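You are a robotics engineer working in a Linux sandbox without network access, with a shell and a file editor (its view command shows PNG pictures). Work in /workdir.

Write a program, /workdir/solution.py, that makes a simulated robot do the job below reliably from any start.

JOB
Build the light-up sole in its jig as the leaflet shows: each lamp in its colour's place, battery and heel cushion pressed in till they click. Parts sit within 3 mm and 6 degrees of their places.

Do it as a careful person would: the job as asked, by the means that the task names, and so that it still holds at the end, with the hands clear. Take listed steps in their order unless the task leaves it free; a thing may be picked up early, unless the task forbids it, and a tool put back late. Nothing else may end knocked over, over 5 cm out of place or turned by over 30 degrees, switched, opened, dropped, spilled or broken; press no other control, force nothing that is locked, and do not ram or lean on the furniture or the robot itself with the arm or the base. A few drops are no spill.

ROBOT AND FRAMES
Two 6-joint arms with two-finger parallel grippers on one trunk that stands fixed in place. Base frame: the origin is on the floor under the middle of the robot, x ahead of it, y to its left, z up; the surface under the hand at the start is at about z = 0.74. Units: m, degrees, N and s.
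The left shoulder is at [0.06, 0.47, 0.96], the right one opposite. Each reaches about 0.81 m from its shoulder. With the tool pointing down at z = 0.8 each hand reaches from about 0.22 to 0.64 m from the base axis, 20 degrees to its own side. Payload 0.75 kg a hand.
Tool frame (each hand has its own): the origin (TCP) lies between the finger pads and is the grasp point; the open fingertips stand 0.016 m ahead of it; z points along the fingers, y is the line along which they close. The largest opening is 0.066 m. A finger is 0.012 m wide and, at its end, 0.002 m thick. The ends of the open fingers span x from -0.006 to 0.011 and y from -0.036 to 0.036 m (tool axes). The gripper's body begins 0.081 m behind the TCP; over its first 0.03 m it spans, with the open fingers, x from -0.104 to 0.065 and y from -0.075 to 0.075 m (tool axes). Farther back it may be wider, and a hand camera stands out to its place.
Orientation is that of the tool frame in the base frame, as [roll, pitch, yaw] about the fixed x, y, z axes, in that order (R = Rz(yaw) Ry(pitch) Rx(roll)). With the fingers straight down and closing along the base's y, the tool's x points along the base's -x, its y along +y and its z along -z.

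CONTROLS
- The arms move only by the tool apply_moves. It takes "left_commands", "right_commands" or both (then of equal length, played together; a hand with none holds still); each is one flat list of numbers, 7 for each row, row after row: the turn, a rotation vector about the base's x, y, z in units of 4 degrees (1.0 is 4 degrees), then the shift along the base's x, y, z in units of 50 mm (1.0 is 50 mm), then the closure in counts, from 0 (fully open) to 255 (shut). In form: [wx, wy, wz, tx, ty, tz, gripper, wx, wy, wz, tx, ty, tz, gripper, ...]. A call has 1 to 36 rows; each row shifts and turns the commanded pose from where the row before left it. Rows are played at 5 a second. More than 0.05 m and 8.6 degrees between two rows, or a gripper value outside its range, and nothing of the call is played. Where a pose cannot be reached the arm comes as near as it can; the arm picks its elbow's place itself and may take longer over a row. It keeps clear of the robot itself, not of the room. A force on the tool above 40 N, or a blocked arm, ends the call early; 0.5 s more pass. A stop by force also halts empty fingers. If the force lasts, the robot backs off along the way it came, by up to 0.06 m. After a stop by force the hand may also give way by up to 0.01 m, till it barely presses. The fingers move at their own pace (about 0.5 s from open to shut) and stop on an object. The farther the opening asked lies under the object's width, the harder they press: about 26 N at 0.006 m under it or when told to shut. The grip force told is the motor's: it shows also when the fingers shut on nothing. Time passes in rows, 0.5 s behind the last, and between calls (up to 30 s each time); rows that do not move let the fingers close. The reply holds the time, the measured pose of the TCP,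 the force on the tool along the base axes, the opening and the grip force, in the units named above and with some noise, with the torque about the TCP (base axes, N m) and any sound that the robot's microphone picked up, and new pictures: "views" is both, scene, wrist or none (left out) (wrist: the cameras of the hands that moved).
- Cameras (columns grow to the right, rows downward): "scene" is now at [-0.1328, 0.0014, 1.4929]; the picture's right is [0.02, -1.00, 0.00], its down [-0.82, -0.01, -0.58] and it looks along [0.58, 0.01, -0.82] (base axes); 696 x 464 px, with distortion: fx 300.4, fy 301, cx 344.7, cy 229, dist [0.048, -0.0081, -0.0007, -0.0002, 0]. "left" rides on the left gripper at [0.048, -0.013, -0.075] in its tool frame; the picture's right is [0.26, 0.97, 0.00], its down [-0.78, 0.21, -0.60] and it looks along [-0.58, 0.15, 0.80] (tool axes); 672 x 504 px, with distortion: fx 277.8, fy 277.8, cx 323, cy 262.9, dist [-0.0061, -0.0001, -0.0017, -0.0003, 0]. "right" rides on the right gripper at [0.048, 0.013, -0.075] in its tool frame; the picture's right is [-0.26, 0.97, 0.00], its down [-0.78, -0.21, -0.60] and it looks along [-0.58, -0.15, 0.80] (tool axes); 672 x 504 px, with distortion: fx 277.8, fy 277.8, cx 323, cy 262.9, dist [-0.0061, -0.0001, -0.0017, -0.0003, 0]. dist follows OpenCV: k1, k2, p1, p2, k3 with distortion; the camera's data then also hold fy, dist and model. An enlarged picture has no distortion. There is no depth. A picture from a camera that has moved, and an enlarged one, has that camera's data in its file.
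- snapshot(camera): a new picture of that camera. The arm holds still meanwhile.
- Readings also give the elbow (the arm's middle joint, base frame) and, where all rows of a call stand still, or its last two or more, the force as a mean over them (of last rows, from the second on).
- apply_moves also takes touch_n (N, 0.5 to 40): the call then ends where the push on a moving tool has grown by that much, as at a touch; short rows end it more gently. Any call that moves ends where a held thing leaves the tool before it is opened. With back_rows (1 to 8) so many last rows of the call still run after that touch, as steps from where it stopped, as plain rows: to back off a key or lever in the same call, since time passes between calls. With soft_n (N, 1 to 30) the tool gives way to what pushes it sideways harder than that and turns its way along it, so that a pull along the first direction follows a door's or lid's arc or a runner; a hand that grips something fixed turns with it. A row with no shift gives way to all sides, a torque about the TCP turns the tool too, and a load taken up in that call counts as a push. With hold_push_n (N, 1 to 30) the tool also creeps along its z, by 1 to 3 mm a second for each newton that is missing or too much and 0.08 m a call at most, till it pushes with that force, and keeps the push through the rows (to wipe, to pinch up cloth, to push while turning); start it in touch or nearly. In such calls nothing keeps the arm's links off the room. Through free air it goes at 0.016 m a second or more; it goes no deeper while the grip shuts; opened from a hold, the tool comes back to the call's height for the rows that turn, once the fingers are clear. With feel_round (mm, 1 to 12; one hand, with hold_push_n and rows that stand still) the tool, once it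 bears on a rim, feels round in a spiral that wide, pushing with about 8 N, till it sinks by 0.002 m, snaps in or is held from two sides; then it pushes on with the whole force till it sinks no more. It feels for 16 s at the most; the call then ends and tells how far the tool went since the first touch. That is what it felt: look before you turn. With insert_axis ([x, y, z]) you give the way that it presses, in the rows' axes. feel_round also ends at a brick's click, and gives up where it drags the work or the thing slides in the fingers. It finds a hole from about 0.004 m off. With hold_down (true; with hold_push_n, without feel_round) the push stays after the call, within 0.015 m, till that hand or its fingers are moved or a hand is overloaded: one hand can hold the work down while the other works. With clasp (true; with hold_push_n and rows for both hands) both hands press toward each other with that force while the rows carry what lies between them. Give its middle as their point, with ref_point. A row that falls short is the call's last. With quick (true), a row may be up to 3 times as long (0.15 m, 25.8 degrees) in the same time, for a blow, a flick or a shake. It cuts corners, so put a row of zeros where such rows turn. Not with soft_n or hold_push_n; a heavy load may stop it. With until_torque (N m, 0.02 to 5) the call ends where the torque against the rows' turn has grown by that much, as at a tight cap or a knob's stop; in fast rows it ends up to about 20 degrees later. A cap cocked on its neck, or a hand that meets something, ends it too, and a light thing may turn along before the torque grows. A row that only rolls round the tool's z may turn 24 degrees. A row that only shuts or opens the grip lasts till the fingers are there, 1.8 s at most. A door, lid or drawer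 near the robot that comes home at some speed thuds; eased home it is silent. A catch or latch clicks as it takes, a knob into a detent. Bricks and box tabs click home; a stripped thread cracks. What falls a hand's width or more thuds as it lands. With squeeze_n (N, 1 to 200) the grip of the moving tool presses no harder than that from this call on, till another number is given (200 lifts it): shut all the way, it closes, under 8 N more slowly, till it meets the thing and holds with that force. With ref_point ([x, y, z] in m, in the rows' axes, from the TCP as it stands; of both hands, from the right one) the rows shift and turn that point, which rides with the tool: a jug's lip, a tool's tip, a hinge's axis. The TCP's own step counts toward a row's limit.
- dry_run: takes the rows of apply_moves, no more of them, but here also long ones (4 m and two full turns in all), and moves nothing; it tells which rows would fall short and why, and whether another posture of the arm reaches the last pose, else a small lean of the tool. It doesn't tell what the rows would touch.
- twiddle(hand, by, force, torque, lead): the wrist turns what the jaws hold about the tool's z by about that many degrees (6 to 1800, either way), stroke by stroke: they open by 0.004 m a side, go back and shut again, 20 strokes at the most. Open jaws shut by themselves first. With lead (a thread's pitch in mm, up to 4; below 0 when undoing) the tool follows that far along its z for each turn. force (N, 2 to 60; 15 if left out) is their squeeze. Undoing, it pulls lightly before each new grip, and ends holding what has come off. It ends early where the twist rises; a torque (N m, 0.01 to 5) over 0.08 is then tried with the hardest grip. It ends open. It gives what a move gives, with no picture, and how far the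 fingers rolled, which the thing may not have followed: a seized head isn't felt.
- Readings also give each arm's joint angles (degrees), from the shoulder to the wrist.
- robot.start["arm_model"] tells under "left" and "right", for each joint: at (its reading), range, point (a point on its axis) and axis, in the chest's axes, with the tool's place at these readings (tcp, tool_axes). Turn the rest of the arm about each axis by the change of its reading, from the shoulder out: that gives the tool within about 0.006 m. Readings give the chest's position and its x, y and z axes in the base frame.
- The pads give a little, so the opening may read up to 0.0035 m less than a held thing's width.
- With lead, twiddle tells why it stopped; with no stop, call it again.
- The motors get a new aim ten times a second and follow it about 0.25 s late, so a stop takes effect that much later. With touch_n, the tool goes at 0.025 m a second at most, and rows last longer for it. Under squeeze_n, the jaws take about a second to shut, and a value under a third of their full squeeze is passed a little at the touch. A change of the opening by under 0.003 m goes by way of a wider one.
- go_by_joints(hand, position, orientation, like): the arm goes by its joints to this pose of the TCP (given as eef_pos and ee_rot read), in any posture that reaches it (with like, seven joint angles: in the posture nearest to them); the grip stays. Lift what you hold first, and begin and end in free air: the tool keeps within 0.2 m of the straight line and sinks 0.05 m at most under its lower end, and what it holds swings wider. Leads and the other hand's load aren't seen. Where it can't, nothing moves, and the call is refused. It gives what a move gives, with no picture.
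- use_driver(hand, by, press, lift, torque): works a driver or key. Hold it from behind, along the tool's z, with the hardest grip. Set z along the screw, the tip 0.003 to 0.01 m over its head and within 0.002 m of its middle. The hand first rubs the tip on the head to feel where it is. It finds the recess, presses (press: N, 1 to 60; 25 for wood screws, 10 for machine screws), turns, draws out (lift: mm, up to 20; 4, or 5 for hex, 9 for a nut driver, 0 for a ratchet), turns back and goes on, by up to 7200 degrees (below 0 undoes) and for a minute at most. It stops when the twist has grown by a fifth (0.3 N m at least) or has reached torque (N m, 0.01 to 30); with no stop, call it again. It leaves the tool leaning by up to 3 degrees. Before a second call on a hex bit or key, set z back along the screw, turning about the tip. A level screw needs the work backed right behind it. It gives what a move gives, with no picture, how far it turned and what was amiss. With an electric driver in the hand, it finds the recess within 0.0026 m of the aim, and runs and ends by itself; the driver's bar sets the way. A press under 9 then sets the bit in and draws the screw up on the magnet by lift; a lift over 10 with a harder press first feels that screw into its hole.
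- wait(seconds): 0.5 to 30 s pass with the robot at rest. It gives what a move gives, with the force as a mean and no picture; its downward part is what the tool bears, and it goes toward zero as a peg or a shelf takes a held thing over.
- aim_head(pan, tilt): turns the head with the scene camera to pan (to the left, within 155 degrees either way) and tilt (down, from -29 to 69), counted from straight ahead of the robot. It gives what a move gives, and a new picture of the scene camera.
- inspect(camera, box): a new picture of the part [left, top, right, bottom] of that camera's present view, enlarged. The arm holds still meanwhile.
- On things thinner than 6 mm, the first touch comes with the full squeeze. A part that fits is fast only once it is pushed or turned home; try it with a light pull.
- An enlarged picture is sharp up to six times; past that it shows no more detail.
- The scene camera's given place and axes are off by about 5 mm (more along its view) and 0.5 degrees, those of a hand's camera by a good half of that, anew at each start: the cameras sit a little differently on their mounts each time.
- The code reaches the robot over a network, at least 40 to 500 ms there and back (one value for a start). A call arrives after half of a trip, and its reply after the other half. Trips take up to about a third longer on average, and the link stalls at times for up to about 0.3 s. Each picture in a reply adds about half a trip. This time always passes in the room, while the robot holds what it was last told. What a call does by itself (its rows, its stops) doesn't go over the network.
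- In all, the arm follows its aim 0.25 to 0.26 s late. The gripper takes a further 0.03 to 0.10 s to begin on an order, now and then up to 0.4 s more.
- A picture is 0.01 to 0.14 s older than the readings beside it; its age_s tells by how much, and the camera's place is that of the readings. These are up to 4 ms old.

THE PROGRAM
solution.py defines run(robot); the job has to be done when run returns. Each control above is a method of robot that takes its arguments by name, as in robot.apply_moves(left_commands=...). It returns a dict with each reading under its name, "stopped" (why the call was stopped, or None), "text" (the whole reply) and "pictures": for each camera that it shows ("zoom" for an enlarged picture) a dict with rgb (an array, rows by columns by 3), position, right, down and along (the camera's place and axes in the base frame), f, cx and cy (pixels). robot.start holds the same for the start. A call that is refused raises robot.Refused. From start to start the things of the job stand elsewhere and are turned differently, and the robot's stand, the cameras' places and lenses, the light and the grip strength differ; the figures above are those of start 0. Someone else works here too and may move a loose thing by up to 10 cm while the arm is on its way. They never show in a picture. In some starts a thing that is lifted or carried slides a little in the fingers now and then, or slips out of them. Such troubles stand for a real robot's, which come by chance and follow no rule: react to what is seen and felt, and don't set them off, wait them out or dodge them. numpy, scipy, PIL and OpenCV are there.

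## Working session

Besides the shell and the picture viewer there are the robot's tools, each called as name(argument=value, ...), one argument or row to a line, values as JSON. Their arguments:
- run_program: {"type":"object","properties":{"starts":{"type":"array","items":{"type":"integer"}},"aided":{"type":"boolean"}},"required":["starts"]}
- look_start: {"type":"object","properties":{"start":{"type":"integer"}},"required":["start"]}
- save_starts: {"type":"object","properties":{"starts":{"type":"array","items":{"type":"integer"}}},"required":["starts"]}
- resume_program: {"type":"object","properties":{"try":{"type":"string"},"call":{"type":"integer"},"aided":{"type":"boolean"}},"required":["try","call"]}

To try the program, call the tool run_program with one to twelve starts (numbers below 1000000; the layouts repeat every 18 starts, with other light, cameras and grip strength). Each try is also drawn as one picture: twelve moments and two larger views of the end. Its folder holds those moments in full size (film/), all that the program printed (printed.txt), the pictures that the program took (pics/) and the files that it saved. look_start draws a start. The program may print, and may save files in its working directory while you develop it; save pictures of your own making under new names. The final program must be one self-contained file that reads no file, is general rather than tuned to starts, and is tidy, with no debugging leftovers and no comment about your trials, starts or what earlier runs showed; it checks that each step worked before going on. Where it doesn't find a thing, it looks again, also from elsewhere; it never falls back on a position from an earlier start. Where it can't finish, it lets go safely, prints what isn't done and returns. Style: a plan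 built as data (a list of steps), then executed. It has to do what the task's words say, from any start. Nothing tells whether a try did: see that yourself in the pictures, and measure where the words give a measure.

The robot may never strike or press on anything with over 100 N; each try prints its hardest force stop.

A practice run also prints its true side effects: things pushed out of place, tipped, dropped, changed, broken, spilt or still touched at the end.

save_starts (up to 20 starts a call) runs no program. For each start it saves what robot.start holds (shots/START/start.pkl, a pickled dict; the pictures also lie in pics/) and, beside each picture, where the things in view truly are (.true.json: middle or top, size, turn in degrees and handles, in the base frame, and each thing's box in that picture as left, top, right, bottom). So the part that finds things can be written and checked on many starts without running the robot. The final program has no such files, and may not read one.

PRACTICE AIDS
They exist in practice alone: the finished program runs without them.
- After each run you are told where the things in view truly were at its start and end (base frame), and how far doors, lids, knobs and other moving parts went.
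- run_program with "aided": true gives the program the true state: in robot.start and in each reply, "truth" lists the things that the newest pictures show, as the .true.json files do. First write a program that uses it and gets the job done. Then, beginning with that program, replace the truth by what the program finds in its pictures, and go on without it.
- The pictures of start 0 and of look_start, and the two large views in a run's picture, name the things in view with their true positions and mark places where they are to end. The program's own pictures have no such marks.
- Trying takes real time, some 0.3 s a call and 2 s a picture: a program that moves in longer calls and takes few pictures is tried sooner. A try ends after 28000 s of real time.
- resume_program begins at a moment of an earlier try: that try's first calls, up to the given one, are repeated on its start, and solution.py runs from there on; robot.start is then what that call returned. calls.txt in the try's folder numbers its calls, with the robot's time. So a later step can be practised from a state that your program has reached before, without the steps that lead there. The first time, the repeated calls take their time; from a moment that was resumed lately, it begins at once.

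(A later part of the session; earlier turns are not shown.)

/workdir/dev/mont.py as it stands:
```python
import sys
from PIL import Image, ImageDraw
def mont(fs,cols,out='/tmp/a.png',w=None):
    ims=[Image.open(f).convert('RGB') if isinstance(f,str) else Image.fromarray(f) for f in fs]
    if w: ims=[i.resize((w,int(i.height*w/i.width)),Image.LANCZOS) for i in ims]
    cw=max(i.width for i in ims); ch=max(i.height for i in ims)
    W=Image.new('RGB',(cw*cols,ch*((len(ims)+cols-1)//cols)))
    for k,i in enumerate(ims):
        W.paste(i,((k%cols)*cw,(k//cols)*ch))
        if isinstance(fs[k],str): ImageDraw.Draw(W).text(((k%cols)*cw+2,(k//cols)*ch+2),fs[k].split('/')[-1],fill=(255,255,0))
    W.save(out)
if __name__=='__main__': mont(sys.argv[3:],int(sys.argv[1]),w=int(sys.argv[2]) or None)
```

```bash
cd /workdir; cat src/40_vision.py src/50_bench.py
```

```text
# ------------------------------------------------------------------------------------------ seeing

def camera_pose(picture):
    pose = shift(*1000 * np.array(picture['position']))
    axes = np.array([picture[axis] for axis in ('right', 'down', 'along')]).T
    pose[:3, :3] = Rotation.from_matrix(axes).as_matrix()
    return pose


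def sample(image, pixels, outside=None):
    border = dict(borderMode=cv2.BORDER_REPLICATE) if outside is None else dict(borderValue=outside)
    return cv2.remap(image, np.asarray(pixels, np.float32), None, cv2.INTER_LINEAR, **border)


def fill(image, outline, value=1):
    cv2.fillPoly(image, [np.round(np.asarray(outline) * 16).astype(np.int32)], value, shift=4)


def hull(points):
    return cv2.convexHull(np.asarray(points, np.float32))[:, 0]


class View:
    """A picture, with the pose of its camera and a note of what is hidden in it."""

    def __init__(self, picture, pose):
        self.rgb, self.pose = np.asarray(picture['rgb'], np.float32), pose
        self.focal = np.array([picture['f'], picture.get('fy', picture['f'])])
        self.centre = np.array([picture['cx'], picture['cy']])
        self.bend = picture.get('dist', np.zeros(5))
        self.size = np.array(self.rgb.shape[1::-1])
        self.clear = np.ones(self.rgb.shape[:2], np.float32)
        self.tints = {}

    def pixels(self, points):
        local = put(inv(self.pose), points)
        x, y = np.moveaxis(np.clip(local[..., :2] / np.maximum(local[..., 2:], 1), -4, 4), -1, 0)
        k1, k2, p1, p2, _ = self.bend
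        square = np.minimum(x * x + y * y, 3)
        swell = 1 + square * (k1 + square * k2)
        bent = np.stack([x * swell + 2 * p1 * x * y + p2 * (square + 2 * x * x),
                         y * swell + 2 * p2 * x * y + p1 * (square + 2 * y * y)], axis=-1)
        return self.centre + self.focal * bent

    def cast(self, points, z):
        """Where points appear on the level plane at this height."""
        eye = self.pose[:3, 3]
        rays = np.asarray(points) - eye
        return (eye + rays * (z - eye[2]) / np.minimum(rays[..., 2:], -1))[..., :2]

    def grain(self, point):
        """The size of a pixel at a point."""
        return put(inv(self.pose), point)[2] / self.focal[0]

    def box_round(self, points):
        pixels = self.pixels(points)
        low, high = pixels.min(axis=0), pixels.max(axis=0)
        size = self.size * np.clip(((high - low) / self.size).max(), 1 / 6, 0.99)
        corner = np.clip((low + high - size) / 2, 0, self.size - size)
        return [int(value) for value in (*corner, *corner + size)]

    def hide(self, bodies, margin=1.2):
        for body in bodies:
            outline = hull(self.pixels(body))
            fill(self.clear, outline, 0)
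            width = int(np.clip(2 * margin / self.grain(body[0]), 1, 60))
            cv2.polylines(self.clear, [np.round(outline).astype(np.int32)], True, 0, width)

    def sees(self, points):
        return sample(self.clear, self.pixels(points)[None], outside=0)[0] > 0.99

    def tint(self, name):
        """How much each pixel looks like the named colour, from 0 to 1."""
        if not self.tints:
            red, green, blue = np.moveaxis(cv2.GaussianBlur(self.rgb, (0, 0), 0.7), -1, 0)
            low, high = np.minimum(np.minimum(red, green), blue), np.maximum(np.maximum(red, green), blue)
            value = high + 8
            blueness, strength = (blue - np.maximum(red, green)) / value, (high - low) / value
            table = (blueness > 0.1) & (blueness < 0.42) & (green > red) & (high > 60)
            usual = [np.median(image[table]) if table.mean() > 0.08 else default
                     for image, default in ((blueness, 0.25), (strength, 0.42), (high, 130))]
            self.tints = {name: np.clip(image, 0, 1) for name, image in {
                'red': (red - np.maximum(green, blue)) / value / 0.4 - 0.3,
                'green': (green - np.maximum(red, blue)) / value / 0.22 - 0.2,
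                'blue': (blueness - usual[0]) / 0.24 - 0.15,
                'yellow': (np.minimum(red, green) - blue) / value / 0.4 - 0.25,
                'grey': 1.8 - 2.2 * strength / usual[1],
                'table': table * 1.0,
                'white': low / np.percentile(low, 99.5)}.items()}
            self.tints['light'] = high / usual[2]
        return self.tints[name]


class Chart:
    """A level patch of ground, seen from straight above."""

    def __init__(self, low, high, z, step=1.0):
        self.low, self.z, self.step = np.array(low, float), z, step
        self.shape = tuple(np.ceil((np.array(high) - self.low) / step).astype(int)[::-1])

    def cells(self, points):
        return (np.asarray(points)[..., :2] - self.low) / self.step

    def points(self, cells):
        return self.low + self.step * np.asarray(cells)

    def of(self, view, *images):
        cells = np.stack(np.meshgrid(np.arange(self.shape[1]), np.arange(self.shape[0])), axis=-1)
        ground = np.dstack([self.points(cells), np.full(self.shape, self.z)])
        pixels = view.pixels(ground)
        return [sample(image.astype(np.float32), pixels, outside=0) for image in images]

    def drawing(self, *outlines):
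        image = np.zeros(self.shape, np.uint8)
        for outline in outlines:
            fill(image, self.cells(outline))
        return image


def edge_offsets(channel, pixels, normals, reach):
    """How far along each normal the channel drops from inside to outside, and by how much."""
    steps = np.arange(-reach - 3, reach + 3.01, 0.5)
    lines = pixels[:, None] + steps[:, None] * normals[:, None]
    sideways = normals[:, None, ::-1] * (1, -1)
    profiles = sum(sample(channel, lines + k * sideways) for k in (-1, 0, 1)) / 3
    drop = -5 * gaussian_filter1d(profiles, 2, axis=1, order=1, mode='nearest')
    rows = np.arange(len(drop))
    peak = 5 + (drop * np.exp(-0.5 * (steps / reach) ** 2))[:, 5:-5].argmax(axis=1)
    peak += drop[rows[:, None], peak[:, None] + np.arange(-3, 4)].argmax(axis=1) - 3
    before, at, after = (drop[rows, peak + k] for k in (-1, 0, 1))
    return steps[peak] + 0.25 * np.clip((before - after) / np.minimum(before - 2 * at + after, -1e-9), -2, 2), at


Fit = namedtuple('Fit', 'pose share count')  # the share of the edge points in view that agree, and their number


def fit_edges(view, channel, edges, guess, spread, reach):
    """Moves a pose until its model edges lie on the picture's edges.

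    edges(pose) gives points and directions in the model's axes, with the channel high on their left.
    spread tells how far the guess may be off in each of its own six freedoms; reach, in the picture.
    """
    change, grain = np.zeros(6), view.grain(guess[:3, 3])
    agree, inside = np.zeros(0, bool), 0
    for width in np.geomspace(max(reach / grain, 3), 2.5, 6):
        pose = guess @ nudge(change)
        points, directions = edges(pose)
        shown = view.sees(put(pose, points))
        points, directions, inside = points[shown], directions[shown], shown.sum()
        if inside < 6:
            return Fit(pose, 0, 0)
        pixels = view.pixels(put(pose, points))
        ahead = view.pixels(put(pose, points + 0.01 * directions)) - pixels
        normals = ahead[:, ::-1] * (-1, 1) / np.maximum(norm(ahead, axis=1, keepdims=True), 1e-12)
        offsets, drops = edge_offsets(channel, pixels, normals, round(width * 2) / 2)
        strong = drops > 0.08
        slopes = np.array([((view.pixels(put(guess @ nudge(change + step), points)) - pixels) * normals).sum(axis=1)
                           for step in np.eye(6) / 100]).T * 100
        noise, move = max(0.2 / grain, 0.4), np.zeros(6)
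        for tolerance in np.geomspace(width, max(width / 6, noise / 2), 6):
            weights = strong / (1 + ((offsets - slopes @ move) / tolerance) ** 2) ** 2 / noise ** 2
            prior = 1 / np.array(spread, float) ** 2
            move = np.linalg.solve(slopes.T @ (slopes * weights[:, None]) + np.diag(prior),
                                   slopes.T @ (weights * offsets) - prior * change)
        change = change + move
        agree = strong & (np.abs(offsets - slopes @ move) < max(0.4 / grain, 0.8))
    return Fit(guess @ nudge(change), agree.sum() / inside, agree.sum())


def outline_edges(outline, z, hole=False, spacing=1.5):
    points, directions = trace(at_height(outline, z), spacing)
    return points, -directions if hole else directions


def sole_edges(steps):
    """The edges of the outsole's top face, with the mouths of these steps."""
    mouths = [outline_edges(step.mouth + step.seat[:2], 0, hole=True) for step in steps if step.mouth is not None]
    return join([outline_edges(OUTSOLE, 0)] + mouths)


def match_sole(view, around, reach, yaws, scales=(1,)):
    """The outsole's rough pose, from its white face and three pockets."""
    chart = Chart(around[:2, 3] - reach - 125, around[:2, 3] + reach + 125, SOLE_Z, step=2.0)
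    white, = chart.of(view, view.tint('white'))
    stencil, best = Chart((-125, -125), (125, 125), 0, step=2.0), (-1, around)
    for yaw, scale in itertools.product(yaws, scales):
        spin = turn('z', yaw_of(around) + yaw)
        outlines = [OUTSOLE] + [step.mouth + step.seat[:2] for step in PLAN[:3]]
        face, *pockets = (scale * put(spin, at_height(outline, 0)) for outline in outlines)
        pattern = (stencil.drawing(face) - stencil.drawing(*pockets)).astype(np.float32)
        near = cv2.dilate(stencil.drawing(face), np.ones((13, 13), np.uint8))
        pattern = (pattern - pattern[near > 0].mean()) * near
        _, score, _, corner = cv2.minMaxLoc(cv2.matchTemplate(white, pattern / norm(pattern), cv2.TM_CCORR))
        if score > best[0]:
            eye = view.pose[:3, 3]
            middle = np.r_[chart.points(corner) + 125, SOLE_Z]
            best = score, shift(*eye + (middle - eye) / scale) @ spin
    return best[1]


def fit_sole(view, guess, steps, spread, reach):
    edges = sole_edges(steps)
    return fit_edges(view, view.tint('white'), lambda pose: edges, guess, spread, reach)


def part_edges(view, kind, pose):
    """The edges by which a part is measured: its outline as this view has it, or that of its top."""
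    if kind is MIDSOLE:
        return join([outline_edges(kind.top[:, :2], kind.height),
                     outline_edges(circle(30.6) + HEEL_HOLE, kind.height, hole=True)])
    if kind is BATTERY:
        return outline_edges(inset(kind.outline, 0.2), kind.height)
    rim = cv2.convexHull(view.pixels(put(pose, kind.corners)).astype(np.float32), clockwise=True, returnPoints=False)
    return trace(kind.corners[rim[:, 0]], 1.0)


def fit_part(view, kind, guess, spread, reach):
    channel = view.tint('white' if kind in (MIDSOLE, BATTERY) else kind.tint)
    return fit_edges(view, channel, lambda pose: part_edges(view, kind, pose), guess, spread, reach)


def shadow(view, chart, kind, pose):
    """The area that a part covers in a chart."""
    if kind is MIDSOLE:
        image = chart.drawing(*(view.cast(put(pose, at_height(kind.outline, z)), chart.z) for z in (0, 8, kind.height)))
        return image - chart.drawing(view.cast(put(pose, at_height(circle(22) + HEEL_HOLE, 12)), chart.z)) * image
    corners = kind.top if kind is BATTERY else kind.corners
    return chart.drawing(hull(view.cast(put(pose, corners), chart.z)))


def explain(view, chart, blob, kinds):
    """The part on the table that best accounts for a blob, and how well (from 0 to 1)."""
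    middle = np.argwhere(blob).mean(axis=0)[::-1]
    best = 0, None
    for kind in kinds:
        for yaw in range(0, kind.repeat, 10 if kind.repeat == ROUND else 6):
            pose = shift(*chart.points(middle), TABLE_Z) @ turn('z', yaw)
            cover = shadow(view, chart, kind, pose)
            if not 0.4 < cover.sum() / blob.sum() < 2.5:
                break
            pose = shift(*(middle - np.argwhere(cover).mean(axis=0)[::-1]) * chart.step) @ pose
            cover = shadow(view, chart, kind, pose)
            score = (cover & blob).sum() / (cover | blob).sum()
            if score > best[0]:
                best = score, Part(kind, pose)
    return best


def find_parts(view, chart, jig, sole):
    """The loose parts that lie whole within a chart of this view."""
    kinds = list(dict.fromkeys(step.kind for step in PLAN))
    tints = list(dict.fromkeys(kind.tint for kind in kinds))
    clear, *images = chart.of(view, view.clear, *map(view.tint, tints))
    unseen = cv2.dilate(np.pad(clear[1:-1, 1:-1] < 0.99, 1, constant_values=True).astype(np.uint8), np.ones((3, 3)))
    parts = []
    for tint, image in zip(tints, images):
        taken = chart.drawing(*(hull(view.cast(body, chart.z)) for body in (jig if tint == 'grey' else sole)))
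        mask = ((image > 0.5) & (taken == 0)).astype(np.uint8)
        width = int((5 if tint == 'grey' else 2) / chart.step) | 1
        mask = cv2.morphologyEx(mask, cv2.MORPH_OPEN, cv2.getStructuringElement(cv2.MORPH_ELLIPSE, (width, width)))
        for border in cv2.findContours(mask, cv2.RETR_EXTERNAL, cv2.CHAIN_APPROX_NONE)[0]:
            area = cv2.contourArea(border) * chart.step ** 2
            if not 60 < area < 22000 or unseen[border[:, 0, 1], border[:, 0, 0]].mean() > 0.25:
                continue
            outline = chart.points(border[:, 0])
            room = 15 + 0.3 * math.sqrt(area)
            patch = Chart(outline.min(axis=0) - room, outline.max(axis=0) + room, chart.z, chart.step)
            blob = patch.drawing(outline if area > 6000 else hull(outline))
            if area > 6000:
                blob &= patch.of(view, view.tint('light'))[0] > 0.45
            score, part = explain(view, patch, blob, [kind for kind in kinds if kind.tint == tint])
            if score > 0.55:
                parts.append((score, part))
    return parts


# --------------------------------------------------------------------------------------- the bench

class Terrain:
    """How high things stand over the table, with a small and with a generous margin round them."""

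    chart = Chart((-300, -1100), (1200, 1100), TABLE_Z)

    def __init__(self, bodies):
        self.heights = {}
        for name, margin in (('tight', 1.5), ('roomy', 7)):
            image = self.heights[name] = np.zeros(self.chart.shape, np.uint8)
            for body in sorted(bodies, key=lambda body: body[:, 2].max()):
                outline, height = hull(self.chart.cells(body)), int(np.clip(body[:, 2].max() - TABLE_Z + 0.5, 0, 255))
                fill(image, outline, height)
                cv2.polylines(image, [np.round(outline).astype(np.int32)], True, height, int(2 * margin))

    def clearance(self, points, margin='tight'):
        cells = np.clip(self.chart.cells(points) + 0.5, 0, np.array(self.chart.shape[::-1]) - 1).astype(int)
        heights = self.heights[margin][cells[:, 1], cells[:, 0]]
        return np.where(heights > 0, points[:, 2] - TABLE_Z - heights, 99).min()


ROBOT_STAND = block((-300, 185), (-800, 800), (TABLE_Z, 835))


class Bench:
    """What the scene camera tells: where the sole, the leaflet and the loose parts are."""

    def __init__(self, link):
        self.link, self.loose, self.done = link, [], []
        for tilt in (45, 38, 52):
            self.overview = link.call('aim_head', pan=0, tilt=tilt)['pictures']['scene']
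            self.eye = camera_pose(self.overview)
            guess = match_sole(View(self.overview, self.eye), shift(520, 0, SOLE_Z) @ turn('z', -90),
                               np.array([180, 420]), range(-30, 31, 5))
            view = self.look(put(guess, block((-150, 150), (-70, 70), [0])))
            guess = match_sole(view, guess, np.array([16, 16]), range(-4, 5, 2))
            fit = fit_sole(view, guess, PLAN, (15, 15, 10, 1, 1, 3), 4)
            if fit.share > 0.7:
                break
        else:
            raise Setback('the outsole is not to be seen')
        self.sole = level(fit.pose, SOLE_Z)
        self.eye = self.sole @ inv(fit.pose) @ self.eye
        self.jig = [put(self.sole, body) for body in (
            block((-137, 137), (-72, 72), (-22, -14)), block((-158, 158), (-14, 14), (-22, -9)),
            np.vstack([at_height(inset(OUTSOLE, -10), z) for z in (-14, -1)]))]
        self.outsole = put(self.sole, np.vstack([at_height(inset(OUTSOLE, -1.5), z) for z in (-14, 0)]))
        self.find_table()

    def look(self, at):
        box = View(self.overview, self.eye).box_round(at)
        return View(self.link.call('inspect', camera='scene', box=box)['pictures']['zoom'], self.eye)

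    def find_table(self):
        """Finds how wide the table is, and the leaflet that stands on it."""
        view, chart = View(self.overview, self.eye), Chart((230, -1000), (900, 1000), TABLE_Z, step=3.0)
        table, = chart.of(view, view.tint('table'))
        across = chart.points(np.argwhere(table[:, 20:120].mean(axis=1) > 0.4) * (0, 1))[:, 1]
        self.span = across.min() + 15, across.max() - 15
        cover = (table < 0.5) & (chart.drawing(block((230, 905), self.span, [0])[[0, 1, 3, 2]]) > 0)
        cover = (cover & (chart.drawing(*map(hull, (body[:, :2] for body in self.jig))) == 0)).astype(np.uint8)
        cover = cv2.morphologyEx(cv2.morphologyEx(cover, cv2.MORPH_CLOSE, np.ones((3, 3))), cv2.MORPH_OPEN, np.ones((41, 15)))
        self.leaflet = []
        for border in cv2.findContours(cover, cv2.RETR_EXTERNAL, cv2.CHAIN_APPROX_NONE)[0]:
            outline = chart.points(border[:, 0])
            if outline[:, 0].max() > 890:
                foot = np.array([outline[(outline @ (1, -side)).argmin()] + (-6, 8 * side) for side in (-1, 1)])
                self.leaflet.append(np.vstack([at_height(foot + (back, 0), z)
                                               for back in (0, 160) for z in (TABLE_Z, 1020)]))

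    def survey(self):
        """Looks the table over for loose parts. The arms have to be out of the way."""
        low, high = self.span
        found = []
        for left, right in ((low, low + 0.6 * (high - low)), (high - 0.6 * (high - low), high)):
            view = self.look(block((330, 860), (left, right), [TABLE_Z]))
            view.hide(self.leaflet, margin=0)
            found += find_parts(view, Chart((200, low), (880, high), TABLE_Z + 8), self.jig, [self.outsole])
        self.loose = []
        for _, part in sorted(found, key=lambda entry: -entry[0]):
            if all(norm(part.pose[:2, 3] - other.pose[:2, 3]) > max(part.kind.radius, other.kind.radius) * 0.4 + 6
                   for other in self.loose):
                self.loose.append(part)

    def seat(self, step, sole=None):
        return (self.sole if sole is None else sole) @ shift(*step.seat)

    def built(self, sole=None):
        return [put(self.seat(step, sole), step.kind.corners) for step in self.done]

    def terrain(self, without=None):
        loose = [put(part.pose, part.kind.corners) for part in self.loose if part is not without]
        return Terrain([ROBOT_STAND, self.outsole] + self.jig + self.leaflet + self.built() + loose)
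```

```bash
cd /workdir; cat src/60_planner.py src/70_job.py; cat dev/hook.py dev/lib.py dev/build.py
```

```text
# ------------------------------------------------------------------------------- choosing the grasp

TILTS = (0, 10, 18, 25, 32, 38, 43)
HOVER = 48.0  # how far above its grasp the hand looks at a part

Grasp = namedtuple('Grasp', 'arm hold width')  # hold: the tool's pose in the part's axes
Stance = namedtuple('Stance', 'cost pose joints')  # pose: the part's
Carry = namedtuple('Carry', 'cost grasp start end')


def hold_of(kind, along, heading, tilt):
    """The tool's pose on a part, with the lowest corner of the fingers near the part's middle line."""
    anchor = TIP - (0.8 * TIP_HALF * min(tilt / 20, 1), 0, 0)
    hold = tool_pointing(heading, tilt) @ shift(*-anchor)
    lowest = put(hold, TIP - (TIP_HALF, 0, 0))[2]
    return shift(along, 0, kind.height - kind.depth - lowest) @ hold


def grasps_of(kind, arms):
    return [(((tilt - 25) / 22) ** 2 + abs(along) / 60 + (width > 52),
             Grasp(arm, hold_of(kind, along, heading, tilt), width))
            for arm in arms for along, heading, width in kind.grips for tilt in TILTS]


def wide_opening(width):
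    return min(width + 13, FULL_OPENING)


def stances(grasp, poses, terrain, opening):
    """Those poses of a part at which this grasp is within reach and clear of other things, best first."""
    points, found = gripper_points(opening), []
    for pose in poses:
        tool = pose @ grasp.hold
        joints = grasp.arm.solve(tool)
        if joints is None or grasp.arm.solve(shift(z=HOVER) @ tool) is None:
            continue
        placed = put(tool, points)
        if terrain.clearance(placed) < 0.5:
            continue
        strain = np.array([(joints[1] - 62) / 6, (abs(joints[3]) - 60) / 50, (30 - joints[4]) / 15,
                           (abs(joints[5]) - 158) / 12])
        crowding = np.clip(1 - terrain.clearance(placed, 'roomy') / 4, 0, 2)
        found.append(Stance((np.maximum(strain, 0) ** 2).sum() + crowding, pose, joints))
    return sorted(found, key=lambda stance: stance.cost)


def cheapest_carry(cost, grasp, starts, ends):
    carries = [Carry(cost + start.cost + end.cost + abs(start.joints[5] - end.joints[5]) / 250,
                     grasp, start.pose, end.pose) for start in starts for end in ends]
    return min(carries, key=lambda carry: carry.cost, default=None)


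def set_depth(step):
    """How far the jaws can take a part into its opening before they would land on the rim."""
    if step.kind is MIDSOLE:
        return step.rim - step.seat[2]
    return min(step.rim - step.seat[2], step.kind.height - step.kind.depth - 1)


def plan_carry(bench, arms, step, part):
    """How to take a part to its seat, or else to a free spot from which a hand can do so.

    Returns the carry, and whether it ends at the seat; the carry is None if no hand can take the part.
    """
    kind, terrain = part.kind, bench.terrain(without=part)
    seats = kind.alike(bench.sole @ shift(*step.seat[:2], step.rim - set_depth(step)))
    if kind is BATTERY:
        seats = seats[:1]
    options = [(cost, grasp, stances(grasp, kind.alike(part.pose), terrain, wide_opening(grasp.width)),
                stances(grasp, seats, terrain, grasp.width + 5)) for cost, grasp in grasps_of(kind, arms)]
    direct = min(filter(None, (cheapest_carry(*option) for option in options)), key=lambda carry: carry.cost, default=None)
    if direct and direct.cost < 6:
        return direct, True
    takers, setters = ([option for arm in arms for option in sorted(
        (option for option in options if option[side] and option[1].arm is arm),
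        key=lambda option: option[0] + option[side][0].cost)[:3]] for side in (2, 3))
    best, best_cost = direct, direct.cost - 3 if direct else math.inf
    footprint = at_height(inset(kind.outline, -14), 0)
    footprint = np.vstack([footprint * (scale, scale, 1) for scale in (0.2, 0.5, 0.75, 1)])
    for x, y, yaw in itertools.product(range(300, 481, 45), range(-240, 361, 50),
                                       range(0, kind.repeat, 30 if kind.repeat == 360 else 45)):
        spot = shift(x, y, TABLE_Z) @ turn('z', yaw)
        ground = put(spot, footprint)
        if terrain.clearance(ground, 'roomy') < 0 or ground[:, 0].min() < 235:
            continue
        poses = kind.alike(spot)[::3 if kind.repeat == ROUND else 1]
        first = [cheapest_carry(cost, grasp, starts, stances(grasp, poses, terrain, wide_opening(grasp.width)))
                 for cost, grasp, starts, _ in takers]
        first = min(filter(None, first), key=lambda carry: carry.cost, default=None)
        if first is None or first.cost >= best_cost:
            continue
        for cost, grasp, _, ends in setters:
            second = cheapest_carry(cost, grasp, stances(grasp, poses, terrain, wide_opening(grasp.width)), ends)
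            total = second and first.cost + second.cost + norm(spot[:2, 3] - part.pose[:2, 3]) / 600
            if second and total < best_cost:
                best, best_cost = first, total
    return best, best is direct


def plan_sightings(arm, bench, count=6):
    """Postures from which the hand sees the outsole, chosen to tell the most about the arm's errors."""
    terrain, points, offers = bench.terrain(), gripper_points(FULL_OPENING), []
    towards = math.degrees(math.atan2(*(bench.sole[:2, 3] - arm.shoulder[:2])[::-1]))
    for heading, tilt in itertools.product((-110, -80, -55, -25, 25, 55, 80, 110), (5, 20, 35, 50, 60)):
        for distance in (190, 230, 280, 340):
            tool = tool_pointing(towards + heading, tilt)
            tool = shift(*bench.sole[:3, 3] - put(tool @ arm.mount, distance * np.array([0, -0.39, 0.92]))) @ tool
            joints, placed = arm.solve(tool), put(tool, points)
            if (joints is not None and joints[4] > 20 and placed[:, 2].min() > 825
                    and all(terrain.clearance(placed + (side, 0, 0), 'roomy') > 35 for side in (-30, 0, 30))):
                slopes = [gap(arm.camera(joints), arm.camera(joints, arm.errors + step)) for step in np.eye(15) / 10]
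                offers.append((joints, 10 * np.array(slopes) / np.repeat([0.4, 0.15], 3) * 200 / distance))
                break
    knowledge, chosen = np.diag(1 / ERROR_SPREAD ** 2), []
    while offers and len(chosen) < count:
        gains = [np.linalg.slogdet(knowledge + slopes @ slopes.T)[1] for _, slopes in offers]
        joints, slopes = offers.pop(int(np.argmax(gains)))
        knowledge = knowledge + slopes @ slopes.T
        chosen.append(joints)
    return sorted(chosen, key=lambda joints: joints[5])


# ----------------------------------------------------------------------------------------- the job

class Job:
    def __init__(self, robot):
        self.link = Link(robot)
        self.arms = [Arm(self.link, side) for side in ('left', 'right')]
        self.bench = None

    def park(self, arm):
        terrain = self.bench.terrain() if self.bench else Terrain([])
        arm.travel(np.array([-25, -30, 120, 0, 85, np.clip(arm.joints[5], -120, 120)]), terrain)
        if not arm.in_step:
            arm.get_in_step()

    def prepare(self):
        for arm in self.arms:
            self.park(arm)
        self.bench = Bench(self.link)
        self.bench.survey()
        for arm in self.arms:
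            self.calibrate(arm)
            self.park(arm)

    def calibrate(self, arm):
        sole = self.bench.sole
        for joints in plan_sightings(arm, self.bench):
            arm.travel(joints, self.bench.terrain())
            doubt = 60 if len(arm.sightings) < 2 else 30
            view = arm.look(put(sole, at_height(inset(OUTSOLE, -0.6 * doubt), 0)))
            guess = match_sole(view, sole, np.array([doubt, doubt]), range(-9, 10, 3), (0.88, 0.94, 1, 1.06, 1.12))
            fit = fit_sole(view, guess, PLAN, (15, 15, 15, 6, 6, 6), 7)
            fit = fit_sole(view, fit.pose, PLAN, (15, 15, 15, 6, 6, 6), 2)
            if fit.share > 0.7 and fit.count > 300:
                arm.sightings.append((arm.joints, sole @ inv(fit.pose) @ view.pose))
                misfit = arm.calibrate()
            note('sighting', arm.side, arm.joints, fit.share, fit.count, gap(sole, fit.pose))
        if len(arm.sightings) < 4:
            raise Setback(f'the {arm.side} hand does not see the outsole well enough')
        note('calibrated', arm.errors, np.abs(misfit * np.repeat([0.4, 0.15], 3)).max(axis=0))

    def measure_loose(self, arm, kind, pose):
        """The pose of a part on the table, from the hand's camera."""
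        room = kind.radius + 28
        view = arm.look(put(pose, at_height(circle(2 * room, 8), 8)))
        if kind is not MIDSOLE:
            chart = Chart(pose[:2, 3] - room - 15, pose[:2, 3] + room + 15, TABLE_Z + 8, step=0.5)
            near = [part.pose for _, part in find_parts(view, chart, self.bench.jig[:2], [self.bench.outsole])
                    if part.kind is kind]
            if not near:
                raise Setback(f'the {kind.name} is no longer where it was')
            found = min(near, key=lambda other: norm(other[:2, 3] - pose[:2, 3]))
            twist = 0 if kind.repeat == ROUND else wrap(yaw_of(found) - yaw_of(pose), kind.repeat)
            pose = shift(*found[:3, 3]) @ turn('z', yaw_of(pose) + twist)
        fit = fit_part(view, kind, pose, (8, 8, 0.4, 0.1, 0.1, 0.01 if kind.repeat == ROUND else 8), 6 if kind is MIDSOLE else 3)
        note('loose', kind.name, fit.share, fit.count, gap(pose, fit.pose))
        if fit.share < 0.5:
            raise Setback(f'the {kind.name} does not look as it should')
        return level(fit.pose, TABLE_Z)

    def pick(self, part, carry):
        """Takes a part off the table. Returns its pose in the tool's axes."""
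        kind, (arm, hold, width) = part.kind, carry.grasp
        terrain = self.bench.terrain(without=part)
        arm.closure = 255 * (1 - wide_opening(width) / FULL_OPENING)
        arm.travel(arm.must_solve(shift(z=HOVER) @ carry.start @ hold), terrain)
        pose = self.measure_loose(arm, kind, carry.start)
        arm.glide(shift(z=kind.depth + 6) @ pose @ hold)
        note('over', arm.settle(shift(z=kind.depth + 5) @ pose @ hold, within=1.5, height=2))
        arm.glide(shift(z=1) @ pose @ hold, pace=6)
        note('at', arm.settle(pose @ hold, within=0.8, height=0.7))
        held = inv(arm.tool()) @ pose
        arm.set_jaws(0)
        note('grip', kind.name, width, arm.opening, arm.reading('grasp_force'))
        if abs(arm.opening - width + 1) > 4:
            raise Setback(f'the jaws missed the {kind.name}')
        held[1, 3] = inv(hold)[1, 3]
        arm.glide(shift(z=CARRY_Z - TABLE_Z + 2) @ arm.tool())
        return held
import pickle as _pickle, time as _time, traceback as _tb
np.set_printoptions(precision=2, suppress=True, linewidth=220)
_LOG = []
_STATE = {'calls': 0}
def note(*a):
    print(f"[{_STATE['calls']}]", *[round(float(x), 2) if isinstance(x, (float, np.floating)) else x for x in a], flush=True)
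class _Rec:
    def __init__(s, robot): s.r = robot; s.start = robot.start; s.Refused = robot.Refused
    def __getattr__(s, name):
        def f(**k):
            r = getattr(s.r, name)(**k); _STATE['calls'] += 1
            _LOG.append((_STATE['calls'], name, k, {a: b for a, b in r.items() if a != 'pictures'}))
            if r.get('stopped') or 'out of reach' in r['text']: note('STOP', r.get('stopped'), [l for l in r['text'].split('\n') if 'reach' in l])
            return r
        return f
_VIEWS = []
_old_view = View.__init__
def _keep(view, tag, **extra):
    _pickle.dump(dict(rgb=cv2.imencode('.png', view.rgb.astype(np.uint8))[1], clear=np.packbits(view.clear > 0.5), pose=view.pose, focal=view.focal, centre=view.centre, bend=view.bend, **extra),
                 open(f"v{_STATE['calls']:04d}_{tag}.pkl", 'wb'))
_old_look = Arm.look
def _look(self, *a, **k):
    v = _old_look(self, *a, **k); _keep(v, self.side, tool=self.tool(), joints=self.joints, opening=self.opening); return v
Arm.look = _look
_old_blook = Bench.look
def _blook(self, *a, **k):
    v = _old_blook(self, *a, **k); _keep(v, 'scene'); return v
Bench.look = _blook
def _finish():
    _pickle.dump(_LOG, open('log.pkl', 'wb'))
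import sys; sys.path.insert(0,'/workdir/dev')
import build, pickle, json, glob, time
from mont import mont
open('/tmp/sol_lib.py','w').write(build.text())
exec(compile(build.text(),'/tmp/sol_lib.py','exec'))
np.set_printoptions(precision=2,suppress=True,linewidth=200)
def draw(view,items,gamma=1):
    im=np.ascontiguousarray((255*(view.rgb/255)**gamma).astype(np.uint8))
    im[view.clear<0.5]=(im[view.clear<0.5]*0.8+np.array([30,0,30])).astype(np.uint8)
    for pts,col in items:
        for u,v in view.pixels(pts): cv2.circle(im,(int(u*16),int(v*16)),14,col,-1,cv2.LINE_AA,4)
    return im
def loadv(f):
    d=pickle.load(open(f,'rb')); rgb=cv2.imdecode(d['rgb'],1)
    v=View(dict(rgb=rgb,f=d['focal'][0],fy=d['focal'][1],cx=d['centre'][0],cy=d['centre'][1],dist=d['bend']),d['pose'])
    v.clear=np.unpackbits(d['clear'])[:rgb.shape[0]*rgb.shape[1]].reshape(rgb.shape[:2]).astype(np.float32)
    return v,d
KINDS={s.kind.name:s.kind for s in PLAN}
class FakeLink:
    def __init__(s,start): s.readings=start
def joint_log(run,side,lo=0,hi=9999):
    """(call, aims before each row, measured joints)"""
    L=pickle.load(open(f'/workdir/runs/{run}/log.pkl','rb')); st=pickle.load(open('/workdir/shots/0/start.pkl','rb'))
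    arm=Arm(FakeLink(st),side); pose=None; out=[]
    for n,name,k,r in L:
        if 'left_eef_pos' in r: arm.link.readings=r
        if name=='go_by_joints' and k['hand']==side:
            pose=shift(*np.array(k['position'])*1e3); pose[:3,:3]=Rotation.from_euler('xyz',k['orientation'],degrees=True).as_matrix()
        if name=='apply_moves' and side+'_commands' in k and pose is not None:
            aims=[]
            for row in np.reshape(k[side+'_commands'],(-1,7)):
                p=pose[:3,3]+row[3:6]*50; pose=nudge(np.r_[0,0,0,row[:3]*4])@pose; pose[:3,3]=p
                if lo<=n<=hi: aims.append(arm.solve(pose,slack=100))
            if r['stopped']: pose=arm.read_pose()
            if lo<=n<=hi: out.append((n,np.array(aims),arm.read_joints(),r))
    return out
"""Concatenate src into solution.py; with arguments, append dev files."""
import sys, glob
def text(extra=()):
    return ''.join(open(f).read() for f in sorted(glob.glob('/workdir/src/*.py')))+''.join('\n\n'+open(f).read() for f in extra)
if __name__=='__main__':
    t=text(sys.argv[1:]); open('/workdir/solution.py','w').write(t); compile(t,'solution.py','exec'); print(t.count('\n'),'lines')
```

```bash
cd /workdir; cat dev/x1.py; echo ------; cat dev/x2.py; echo ------; cat dev/x3.py; cat dev/mont.py; ls runs/013_start3 runs/011_start3 | head -120; cat runs/013_start3/printed.txt | tail -60
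```

```text
def run(robot):
    try: _run(_Rec(robot))
    except Exception: _tb.print_exc()
    _finish()
def _run(robot):
    job = Job(robot); job.prepare(); b = job.bench
    note('sole', b.sole[:3, 3], yaw_of(b.sole), b.span, [l[[0, 1]] for l in b.leaflet])
    for step in PLAN[:7]:
      for attempt in range(2):
        b.survey()
        plans = [(plan_carry(b, job.arms, step, p), p) for p in b.loose if p.kind is step.kind]
        (carry, final), part = min((x for x in plans if x[0][0]), key=lambda x: x[0][0].cost + 5 * (not x[0][1]))
        arm, hold, width = carry.grasp; kind = step.kind
        note('PLAN', kind.name, arm.side, final, carry.cost, width, 'tilt', 180 - lean_of(hold), arm.solve(carry.start @ hold), arm.solve(carry.end @ hold))
        held = job.pick(part, carry)
        note('held', gap(inv(hold), held))
        v = arm.look(put(arm.tool() @ held, at_height(circle(2 * kind.radius + 30, 8), 8))); _keep(v, 'lifted', held=held, tool=arm.tool(), kind=kind.name)
        f = fit_part(v, kind, arm.tool() @ held, (2, 2, 1, 2, 2, 0.01 if kind.repeat == ROUND else 3), 2.5); note('inhand', f.share, f.count, gap(arm.tool() @ held, f.pose))
        terrain = b.terrain(without=part); load = put(held, kind.corners)
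        up = shift(z=CARRY_Z + 1 - carry.end[2, 3])
        arm.travel(arm.must_solve(up @ carry.end @ hold), terrain, load)
        if not final:
            arm.glide(shift(z=5) @ carry.end @ inv(held)); arm.settle(shift(z=4) @ carry.end @ inv(held), 2, 2)
            arm.glide(shift(z=0) @ carry.end @ inv(held), pace=3); note('down', arm.settle(carry.end @ inv(held), 2, 0.6))
            arm.set_jaws(wide_opening(width)); arm.glide(shift(z=HOVER) @ arm.tool()); job.park(arm); continue
        rel = inv(b.sole) @ carry.end; sole = b.sole; depth = set_depth(step)
        for h in (12, 5):
            goal = shift(z=depth + h) @ sole @ rel @ inv(held)
            arm.glide(goal); note('hover', arm.settle(goal, 0.3 if h < 10 else 1, 1.5))
            v = arm.look(put(sole @ rel, at_height(circle(130, 8), 8))); _keep(v, 'hover', held=held, tool=arm.tool(), kind=kind.name, sole=sole, done=len(b.done))
            f = fit_part(v, kind, arm.tool() @ held, (2, 2, 1, 2, 2, 0.01 if kind.repeat == ROUND else 3), 2); note('inhand', f.share, f.count, gap(arm.tool() @ held, f.pose))
            held = inv(arm.tool()) @ f.pose
            v.hide([put(f.pose, kind.corners)] + b.built(sole))
            f = fit_sole(v, sole, [s for s in PLAN if s not in b.done] if 0 else PLAN[len(b.done):], (3, 3, 1.5, .5, .5, 1), 2.5); note('sole', f.share, f.count, gap(sole @ rel, f.pose @ rel))
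            sole = f.pose
        goal = sole @ rel @ inv(held)
        note('pre', arm.settle(shift(z=depth + 2.5) @ goal, 0.2, 1.2))
        for z in np.r_[np.arange(depth + 0.5, 0, -2), 0]:
            arm.follow([arm.must_solve(shift(z=z) @ goal)])
            note(' z', z, gap(sole @ rel, arm.tool() @ held), arm.reading('force'), arm.opening)
        v = arm.look(put(sole @ rel, at_height(circle(130, 8), 8))); _keep(v, 'set', held=held, tool=arm.tool(), kind=kind.name, sole=sole, done=len(b.done))
        arm.set_jaws(width + 5); arm.glide(shift(z=40) @ arm.tool())
        v = arm.look(put(sole @ rel, at_height(circle(130, 8), 8))); _keep(v, 'after', seat=sole @ rel, kind=kind.name, sole=sole, done=len(b.done))
        note('lag', arm.lag.ravel())
        b.done.append(step); job.park(arm); break
------
def run(robot):
    try: _run(_Rec(robot))
    except Exception: _tb.print_exc()
    _finish()
def _run(robot):
    job = Job(robot)
    for a in job.arms: job.park(a)
    arm = job.arms[0]
    arm.travel(np.array([29., 55, 52, 26, 59, 108]), Terrain([])); arm.get_in_step()
    def series(tag, f, n=14):
        E = []
        for i in range(n):
            f(i); q = arm.read_joints(); E.append(np.r_[q - arm.aim, arm.reading('force')[0], gap(arm.chain(arm.aim), arm.chain(q))[:3]])
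        E = np.array(E); print(tag, 'std', E.std(0), 'step', np.abs(np.diff(E, axis=0)).mean(0)); print('   q6', E[:, 4]); print('   Fx', E[:, 6])
    series('zero1', lambda i: arm.send([arm.aim]))
    series('zero5', lambda i: arm.send([arm.aim] * 5))
    series('wait', lambda i: job.link.call('wait', seconds=0.5))
    pose = arm.chain(arm.aim)
    series('gbj', lambda i: job.link.call('go_by_joints', hand='left', position=list(pose[:3, 3] / 1000), orientation=list(Rotation.from_matrix(pose[:3, :3]).as_euler('xyz', degrees=True)), like=list(np.insert(arm.aim, 2, 0))))
    series('tiny', lambda i: arm.send([arm.aim + np.array([0, 0.02, 0, 0, 0, 0])]))
    series('q2 flip', lambda i: arm.send([arm.aim + np.array([0, 0.7 * (-1) ** i, 0, 0, 0, 0])]))
    series('q2 there and back', lambda i: arm.send([arm.aim + np.array([0, 0.7, 0, 0, 0, 0]), arm.aim]))
    series('q2 flip hold', lambda i: arm.send([arm.aim + np.array([0, 0.7 * (-1) ** i, 0, 0, 0, 0])] * 4))
    series('touch', lambda i: arm.send([arm.aim + np.array([0, 0.7 * (-1) ** i, 0, 0, 0, 0])], touch_n=35))
    series('right moves', lambda i: (job.arms[1].send([job.arms[1].aim + 0.5])))
------
def run(robot):
    try: _run(_Rec(robot))
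    except Exception: _tb.print_exc()
    _finish()
def _run(robot):
    job = Job(robot); job.prepare(); b = job.bench
    for step in (PLAN[1], PLAN[7]):
      for attempt in range(2):
        b.survey()
        plans = [(plan_carry(b, job.arms, step, p), p) for p in b.loose if p.kind is step.kind]
        (carry, final), part = min((x for x in plans if x[0][0]), key=lambda x: x[0][0].cost + 5 * (not x[0][1]))
        arm, hold, width = carry.grasp; kind = step.kind
        note('PLAN', kind.name, arm.side, final, carry.cost, width, 'tilt', 180 - lean_of(hold), arm.solve(carry.start @ hold), arm.solve(carry.end @ hold))
        held = job.pick(part, carry)
        terrain = b.terrain(without=part); load = put(held, kind.corners)
        up = shift(z=CARRY_Z + 1 - carry.end[2, 3])
        arm.travel(arm.must_solve(up @ carry.end @ hold), terrain, load)
        if not final:
            arm.glide(shift(z=5) @ carry.end @ inv(held)); arm.settle(shift(z=4) @ carry.end @ inv(held), 2, 2, 2)
            arm.glide(shift(z=0) @ carry.end @ inv(held), pace=3); note('down', arm.settle(carry.end @ inv(held), 2, 0.6, 2))
            arm.set_jaws(wide_opening(width)); arm.glide(shift(z=HOVER) @ arm.tool()); job.park(arm); continue
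        rel = inv(b.sole) @ carry.end; sole = b.sole; depth = set_depth(step)
        def measure():
            nonlocal held, sole
            v = arm.look(put(sole @ rel, at_height(circle(130, 8), 8))); _keep(v, 'hover', held=held, tool=arm.tool(), kind=kind.name, sole=sole, done=len(b.done))
            f = fit_part(v, kind, arm.tool() @ held, (2, 2, 1, 2, 2, 0.01 if kind.repeat == ROUND else 3), 2); note('inhand', f.share, f.count, gap(arm.tool() @ held, f.pose))
            held = inv(arm.tool()) @ f.pose
            v.hide([put(f.pose, kind.corners)] + b.built(sole))
            f = fit_sole(v, sole, [s for s in PLAN if not any(s is d for d in b.done)], (3, 3, 1.5, .5, .5, 1), 2.5); note('sole', f.share, f.count, gap(sole @ rel, f.pose @ rel))
            sole = f.pose
        def where(): return gap(sole @ rel, arm.tool() @ held)
        arm.glide(shift(z=depth + 10) @ sole @ rel @ inv(held)); measure()
        rng = np.random.default_rng(1)
        for trial, d in enumerate((0, 0, 0.5, 0.5, 1, 1, 1.5, 1.5, 2, 2.5, -1, -1.5, -2, -2.5)):
            a = rng.uniform(0, 6.28); off = shift(abs(d) * np.cos(a), abs(d) * np.sin(a))
            goal = off @ sole @ rel @ inv(held)
            arm.glide(shift(z=depth + 6) @ goal, pace=5); arm.settle(shift(z=depth + 3) @ goal, 0.5, 1.5, 2); w0 = where()
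            if d >= 0:
                try:
                    arm.glide(shift(z=depth - 1) @ goal, pace=1.5); w1 = where()
                    arm.glide(shift(z=0) @ goal, pace=2)
                except Setback as e: print(e)
                note('TRIAL', d, off[:2, 3], 'pre', w0[:3], 'rim', w1[:3], 'end', where(), arm.reading('force'))
            else:
                arm.glide(shift(z=depth + 0.5) @ goal, pace=1.5); w1 = where()
                r = job.link.call('apply_moves', **{arm.side + '_commands': [0, 0, 0, 0, 0, 0, 255] * 10}, hold_push_n=6, feel_round=3, insert_axis=[0, 0, -1])
                arm.joints = arm.read_joints(); print([l for l in r['text'].split('\n') if ':' not in l[:22]], r['stopped'])
                note('FEEL', d, off[:2, 3], 'pre', w0[:3], 'rim', w1[:3], 'end', where(), arm.reading('force'))
                arm.aim = arm.joints - arm.lag[1]
            try: arm.glide(shift(z=depth + 9 - where()[2]) @ arm.tool(), pace=4)
            except Setback as e: print(e)
            if d < 0 or not arm.in_step: arm.get_in_step()
            measure()
        goal = sole @ rel @ inv(held)
        arm.glide(shift(z=depth + 6) @ goal, pace=5); arm.settle(shift(z=depth + 3) @ goal, 0.5, 1.5, 2); arm.glide(goal, pace=2); note('last', where())
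        arm.set_jaws(width + 5); arm.glide(shift(z=40) @ arm.tool())
        b.done.append(step); job.park(arm); break
import sys
from PIL import Image, ImageDraw
def mont(fs,cols,out='/tmp/a.png',w=None):
    ims=[Image.open(f).convert('RGB') if isinstance(f,str) else Image.fromarray(f) for f in fs]
    if w: ims=[i.resize((w,int(i.height*w/i.width)),Image.LANCZOS) for i in ims]
    cw=max(i.width for i in ims); ch=max(i.height for i in ims)
    W=Image.new('RGB',(cw*cols,ch*((len(ims)+cols-1)//cols)))
    for k,i in enumerate(ims):
        W.paste(i,((k%cols)*cw,(k//cols)*ch))
        if isinstance(fs[k],str): ImageDraw.Draw(W).text(((k%cols)*cw+2,(k//cols)*ch+2),fs[k].split('/')[-1],fill=(255,255,0))
    W.save(out)
if __name__=='__main__': mont(sys.argv[3:],int(sys.argv[1]),w=int(sys.argv[2]) or None)
runs/011_start3:
calls.txt
film
film.png
log.pkl
pics
printed.txt
solution.py
v0006_scene.pkl
v0007_scene.pkl
v0008_scene.pkl
v0011_left.pkl
v0013_left.pkl
v0015_left.pkl
v0018_left.pkl
v0020_left.pkl
v0022_left.pkl
v0026_right.pkl
v0028_right.pkl
v0030_right.pkl
v0033_right.pkl
v0035_right.pkl
v0037_right.pkl
v0039_scene.pkl
v0040_scene.pkl
v0042_left.pkl
v0051_left.pkl
v0051_lifted.pkl
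v0054_hover.pkl
v0054_left.pkl
v0062_hover.pkl
v0062_left.pkl
v0072_left.pkl
v0072_set.pkl
v0075_after.pkl
v0075_left.pkl
v0077_scene.pkl
v0078_scene.pkl
v0080_left.pkl

runs/013_start3:
calls.txt
film
film.png
log.pkl
pics
printed.txt
solution.py
v0006_scene.pkl
v0007_scene.pkl
v0008_scene.pkl
v0011_left.pkl
v0013_left.pkl
v0015_left.pkl
v0018_left.pkl
v0020_left.pkl
v0022_left.pkl
v0026_right.pkl
v0028_right.pkl
v0030_right.pkl
v0033_right.pkl
v0035_right.pkl
v0037_right.pkl
v0039_scene.pkl
v0040_scene.pkl
v0042_left.pkl
v0051_hover.pkl
v0051_left.pkl
v0058_hover.pkl
v0058_left.pkl
v0065_hover.pkl
v0065_left.pkl
v0072_hover.pkl
v0072_left.pkl
v0079_hover.pkl
v0079_left.pkl
v0086_hover.pkl
v0086_left.pkl
v0093_hover.pkl
v0093_left.pkl
v0100_hover.pkl
v0100_left.pkl
v0107_hover.pkl
v0107_left.pkl
v0113_hover.pkl
v0113_left.pkl
v0120_hover.pkl
v0120_left.pkl
v0128_hover.pkl
v0128_left.pkl
v0136_hover.pkl
v0136_left.pkl
v0144_hover.pkl
v0144_left.pkl
v0152_hover.pkl
v0152_left.pkl
v0160_scene.pkl
v0161_scene.pkl
v0164_right.pkl
[56] TRIAL 0 [-0. -0.] pre [-1.73  0.75  7.01] rim [ 1.45 -0.07 10.82] end [ 2.73 -2.    6.18 -0.57 -0.6   0.01] [ 5.4 -3.   2. ]
[58] inhand 0.19 23 [-0.91  0.05 -0.01 -0.21  1.57  1.5 ]
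[58] sole 1.0 251 [-0.76  0.67 -0.72  0.03  0.06  0.24]
[63] TRIAL 0 [ 0. -0.] pre [-0.04  1.07  6.5 ] rim [ 1.03 -0.75  6.63] end [ 2.14 -1.89  6.54 -0.55 -0.49  0.09] [ 4.4 -1.9  3.3]
[65] inhand 0.11 10 [ 0.09 -0.09 -0.32 -0.43 -0.11 -0.14]
[65] sole 1.0 238 [ 0.11 -0.34  0.36 -0.09 -0.03  0.01]
[70] TRIAL 0.5 [0.31 0.39] pre [ 0.96  0.49 10.95] rim [-0.05 -1.15  6.06] end [ 1.68 -2.11  5.89 -0.4  -0.54  0.1 ] [-10.9   5.4   3.3]
[72] inhand 0.05 6 [-0.26  0.03 -0.   -0.   -0.   -0.3 ]
[72] sole 1.0 246 [ 0.38 -0.46 -0.55  0.07  0.01  0.02]
[77] TRIAL 0.5 [ 0.47 -0.16] pre [ 0.96 -2.06 12.05] rim [-0.13 -1.54  5.5 ] end [ 0.04 -1.72  5.19 -0.45  0.1   0.05] [-13.    9.2   6. ]
[79] inhand 0.19 23 [ 0.16  0.04 -0.11 -0.2   0.06  0.55]
[79] sole 1.0 241 [ 0.49 -0.29  0.27  0.07  0.01 -0.07]
[84] TRIAL 1 [-0.38  0.93] pre [ 0.11  2.9  12.39] rim [-0.59  1.32  4.95] end [-0.01 -0.51  3.08 -0.25 -0.18  0.14] [1.  0.  1.7]
[86] inhand 0.27 30 [ 0.55 -1.39  0.16 -0.13 -0.4  -0.35]
[86] sole 1.0 249 [ 0.18  0.12 -0.06 -0.    0.06 -0.19]
[91] TRIAL 1 [-0.89  0.46] pre [-0.41  0.52  5.52] rim [-0.29  0.26  6.86] end [-0.21  0.36  3.47 -0.38 -0.17  0.11] [17.2 -9.3  2.7]
[93] inhand 0.23 27 [-0.57 -2.4   0.34 -0.15  0.56  0.25]
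[93] sole 1.0 239 [-0.85 -0.02 -0.01 -0.01 -0.02 -0.19]
[98] TRIAL 1.5 [ 0.7  -1.33] pre [ 1.35 -1.23  9.14] rim [ 0.49 -2.03  4.63] end [ 0.66 -2.45  3.65 -0.12  0.06  0.22] [ 4.6 -3.   0.4]
[100] inhand 0.29 33 [ 0.65 -0.06 -0.    0.04 -0.45 -1.02]
[100] sole 1.0 249 [ 0.41 -0.14 -0.06  0.01  0.01 -0.19]
[105] TRIAL 1.5 [-1.26  0.81] pre [-0.97  1.37  7.74] rim [-1.    0.85  4.94] end [-0.03  0.3   4.14 -0.31 -0.21  0.16] [-7.8  4.3  0.5]
[107] inhand 0.14 13 [ 0.49 -1.8   0.36 -0.51 -0.27  2.29]
[107] sole 1.0 240 [-0.04  0.14 -0.05 -0.06 -0.05  0.25]
[111] TRIAL 2 [-1.9  -0.61] pre [-2.29 -0.66 10.25] rim [-1.01 -0.38  6.63] end [ 0.25 -1.89  5.07 -0.21 -0.45  0.4 ] [-1.1  0.8  2.5]
[113] inhand 0.21 21 [-0.59  0.6   0.   -0.11  0.51 -2.53]
[113] sole 1.0 267 [-0.71  0.06 -0.    0.03 -0.    0.07]
[118] TRIAL 2.5 [2.46 0.43] pre [1.81 0.98 7.35] rim [1.97 0.45 7.1 ] end [ 3.7  -1.    5.98 -0.79 -0.21  0.21] [14.6 -7.7  4.8]
[120] inhand 0.23 21 [ 0.05  0.22  0.01 -0.02  0.01  0.14]
[120] sole 1.0 244 [ 0.23 -0.19  0.05 -0.09 -0.03  0.04]
["left joints allow a turn about the tool's z of: [270.0, -80.0]", 'the left tool went since the first touch: [-0.0008, 0.0038, -0.0013]'] None
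[125] FEEL -1 [ 0.02 -1.  ] pre [ 0.27 -0.89  7.77] rim [-0.54 -1.16  3.76] end [ 1.01  1.17  2.93 -1.95 -2.32 -0.45] [ 9.1 -8.1  7.6]
[128] inhand 0.34 40 [-0.58  1.79  0.18 -0.13 -0.47 -0.03]
[128] sole 0.99 272 [-0.07  1.3  -0.3   0.02  0.06  0.03]
["left joints allow a turn about the tool's z of: [270.0, -70.0]", 'the left tool went since the first touch: [-0.0006, 0.0035, -0.0013]'] None
[133] FEEL -1.5 [-1.46 -0.35] pre [-1.01  0.17 10.52] rim [-1.07  0.72  6.11] end [ 0.06  1.42  2.57 -1.32 -0.97 -1.63] [-15.5   8.2  10.6]
[136] inhand 0.45 54 [-0.27  2.95 -0.4  -1.56  0.01  0.91]
[136] sole 0.99 251 [ 0.16  0.13  0.09 -0.01 -0.04 -0.49]
[141] STOP stopped in row 10 (left hand): it sank and bears again, or is held from two sides; the commanded pose is now the measured one []
["left joints allow a turn about the tool's z of: [270.0, -70.0]", 'the left tool went since the first touch: [0.0016, 0.0001, -0.005]', 'stopped in row 10 (left hand): it sank and bears again, or is held from two sides; the commanded pose is now the measured one'] stopped in row 10 (left hand): it sank and bears again, or is held from two sides; the commanded pose is now the measured one
[141] FEEL -2 [-0.96  1.76] pre [-2.21  2.03  9.05] rim [ 0.75  0.02 13.47] end [ 4.33 -1.84  4.02 -1.7  -1.67 -0.69] [-3.   2.8  1.2]
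[144] inhand 0.52 49 [ 0.39  0.08 -0.02 -1.97 -0.3   0.48]
[144] sole 0.99 224 [ 0.05 -0.66  0.15  0.1  -0.04 -0.37]
["left joints allow a turn about the tool's z of: [280.0, -70.0]", 'the left tool went since the first touch: [-0.0001, -0.0004, -0.002]'] None
[149] FEEL -2.5 [ 0.59 -2.43] pre [-0.63 -1.5   6.57] rim [ 0.69 -3.31  6.61] end [ 5.35 -7.    3.38 -1.94 -1.33  0.61] [-19.2  14.4  14.1]
[152] inhand 0.46 46 [ 0.07  0.15 -2.41 -2.72 -0.66 -0.24]
[152] sole 1.0 264 [ 0.13 -0.09  0.05  0.04  0.02  0.03]
[156] last [-1.62  0.89  2.36 -0.08  0.18  0.25]
[161] PLAN red lamp right True 2.12 14 tilt 43.0 [ 52.53  47.32  88.23 -56.86  52.68 -59.52] [  53.82   63.1    50.63  -33.77   28.29 -133.38]
Traceback (most recent call last):
  File "solution.py", line 1081, in run
    try: _run(_Rec(robot))
         ~~~~^^^^^^^^^^^^^
  File "solution.py", line 1093, in _run
    held = job.pick(part, carry)
  File "solution.py", line 1033, in pick
    pose = self.measure_loose(arm, kind, carry.start)
  File "solution.py", line 1017, in measure_loose
    raise Setback(f'the {kind.name} is no longer where it was')
<run_path>.Setback: the red lamp is no longer where it was
```

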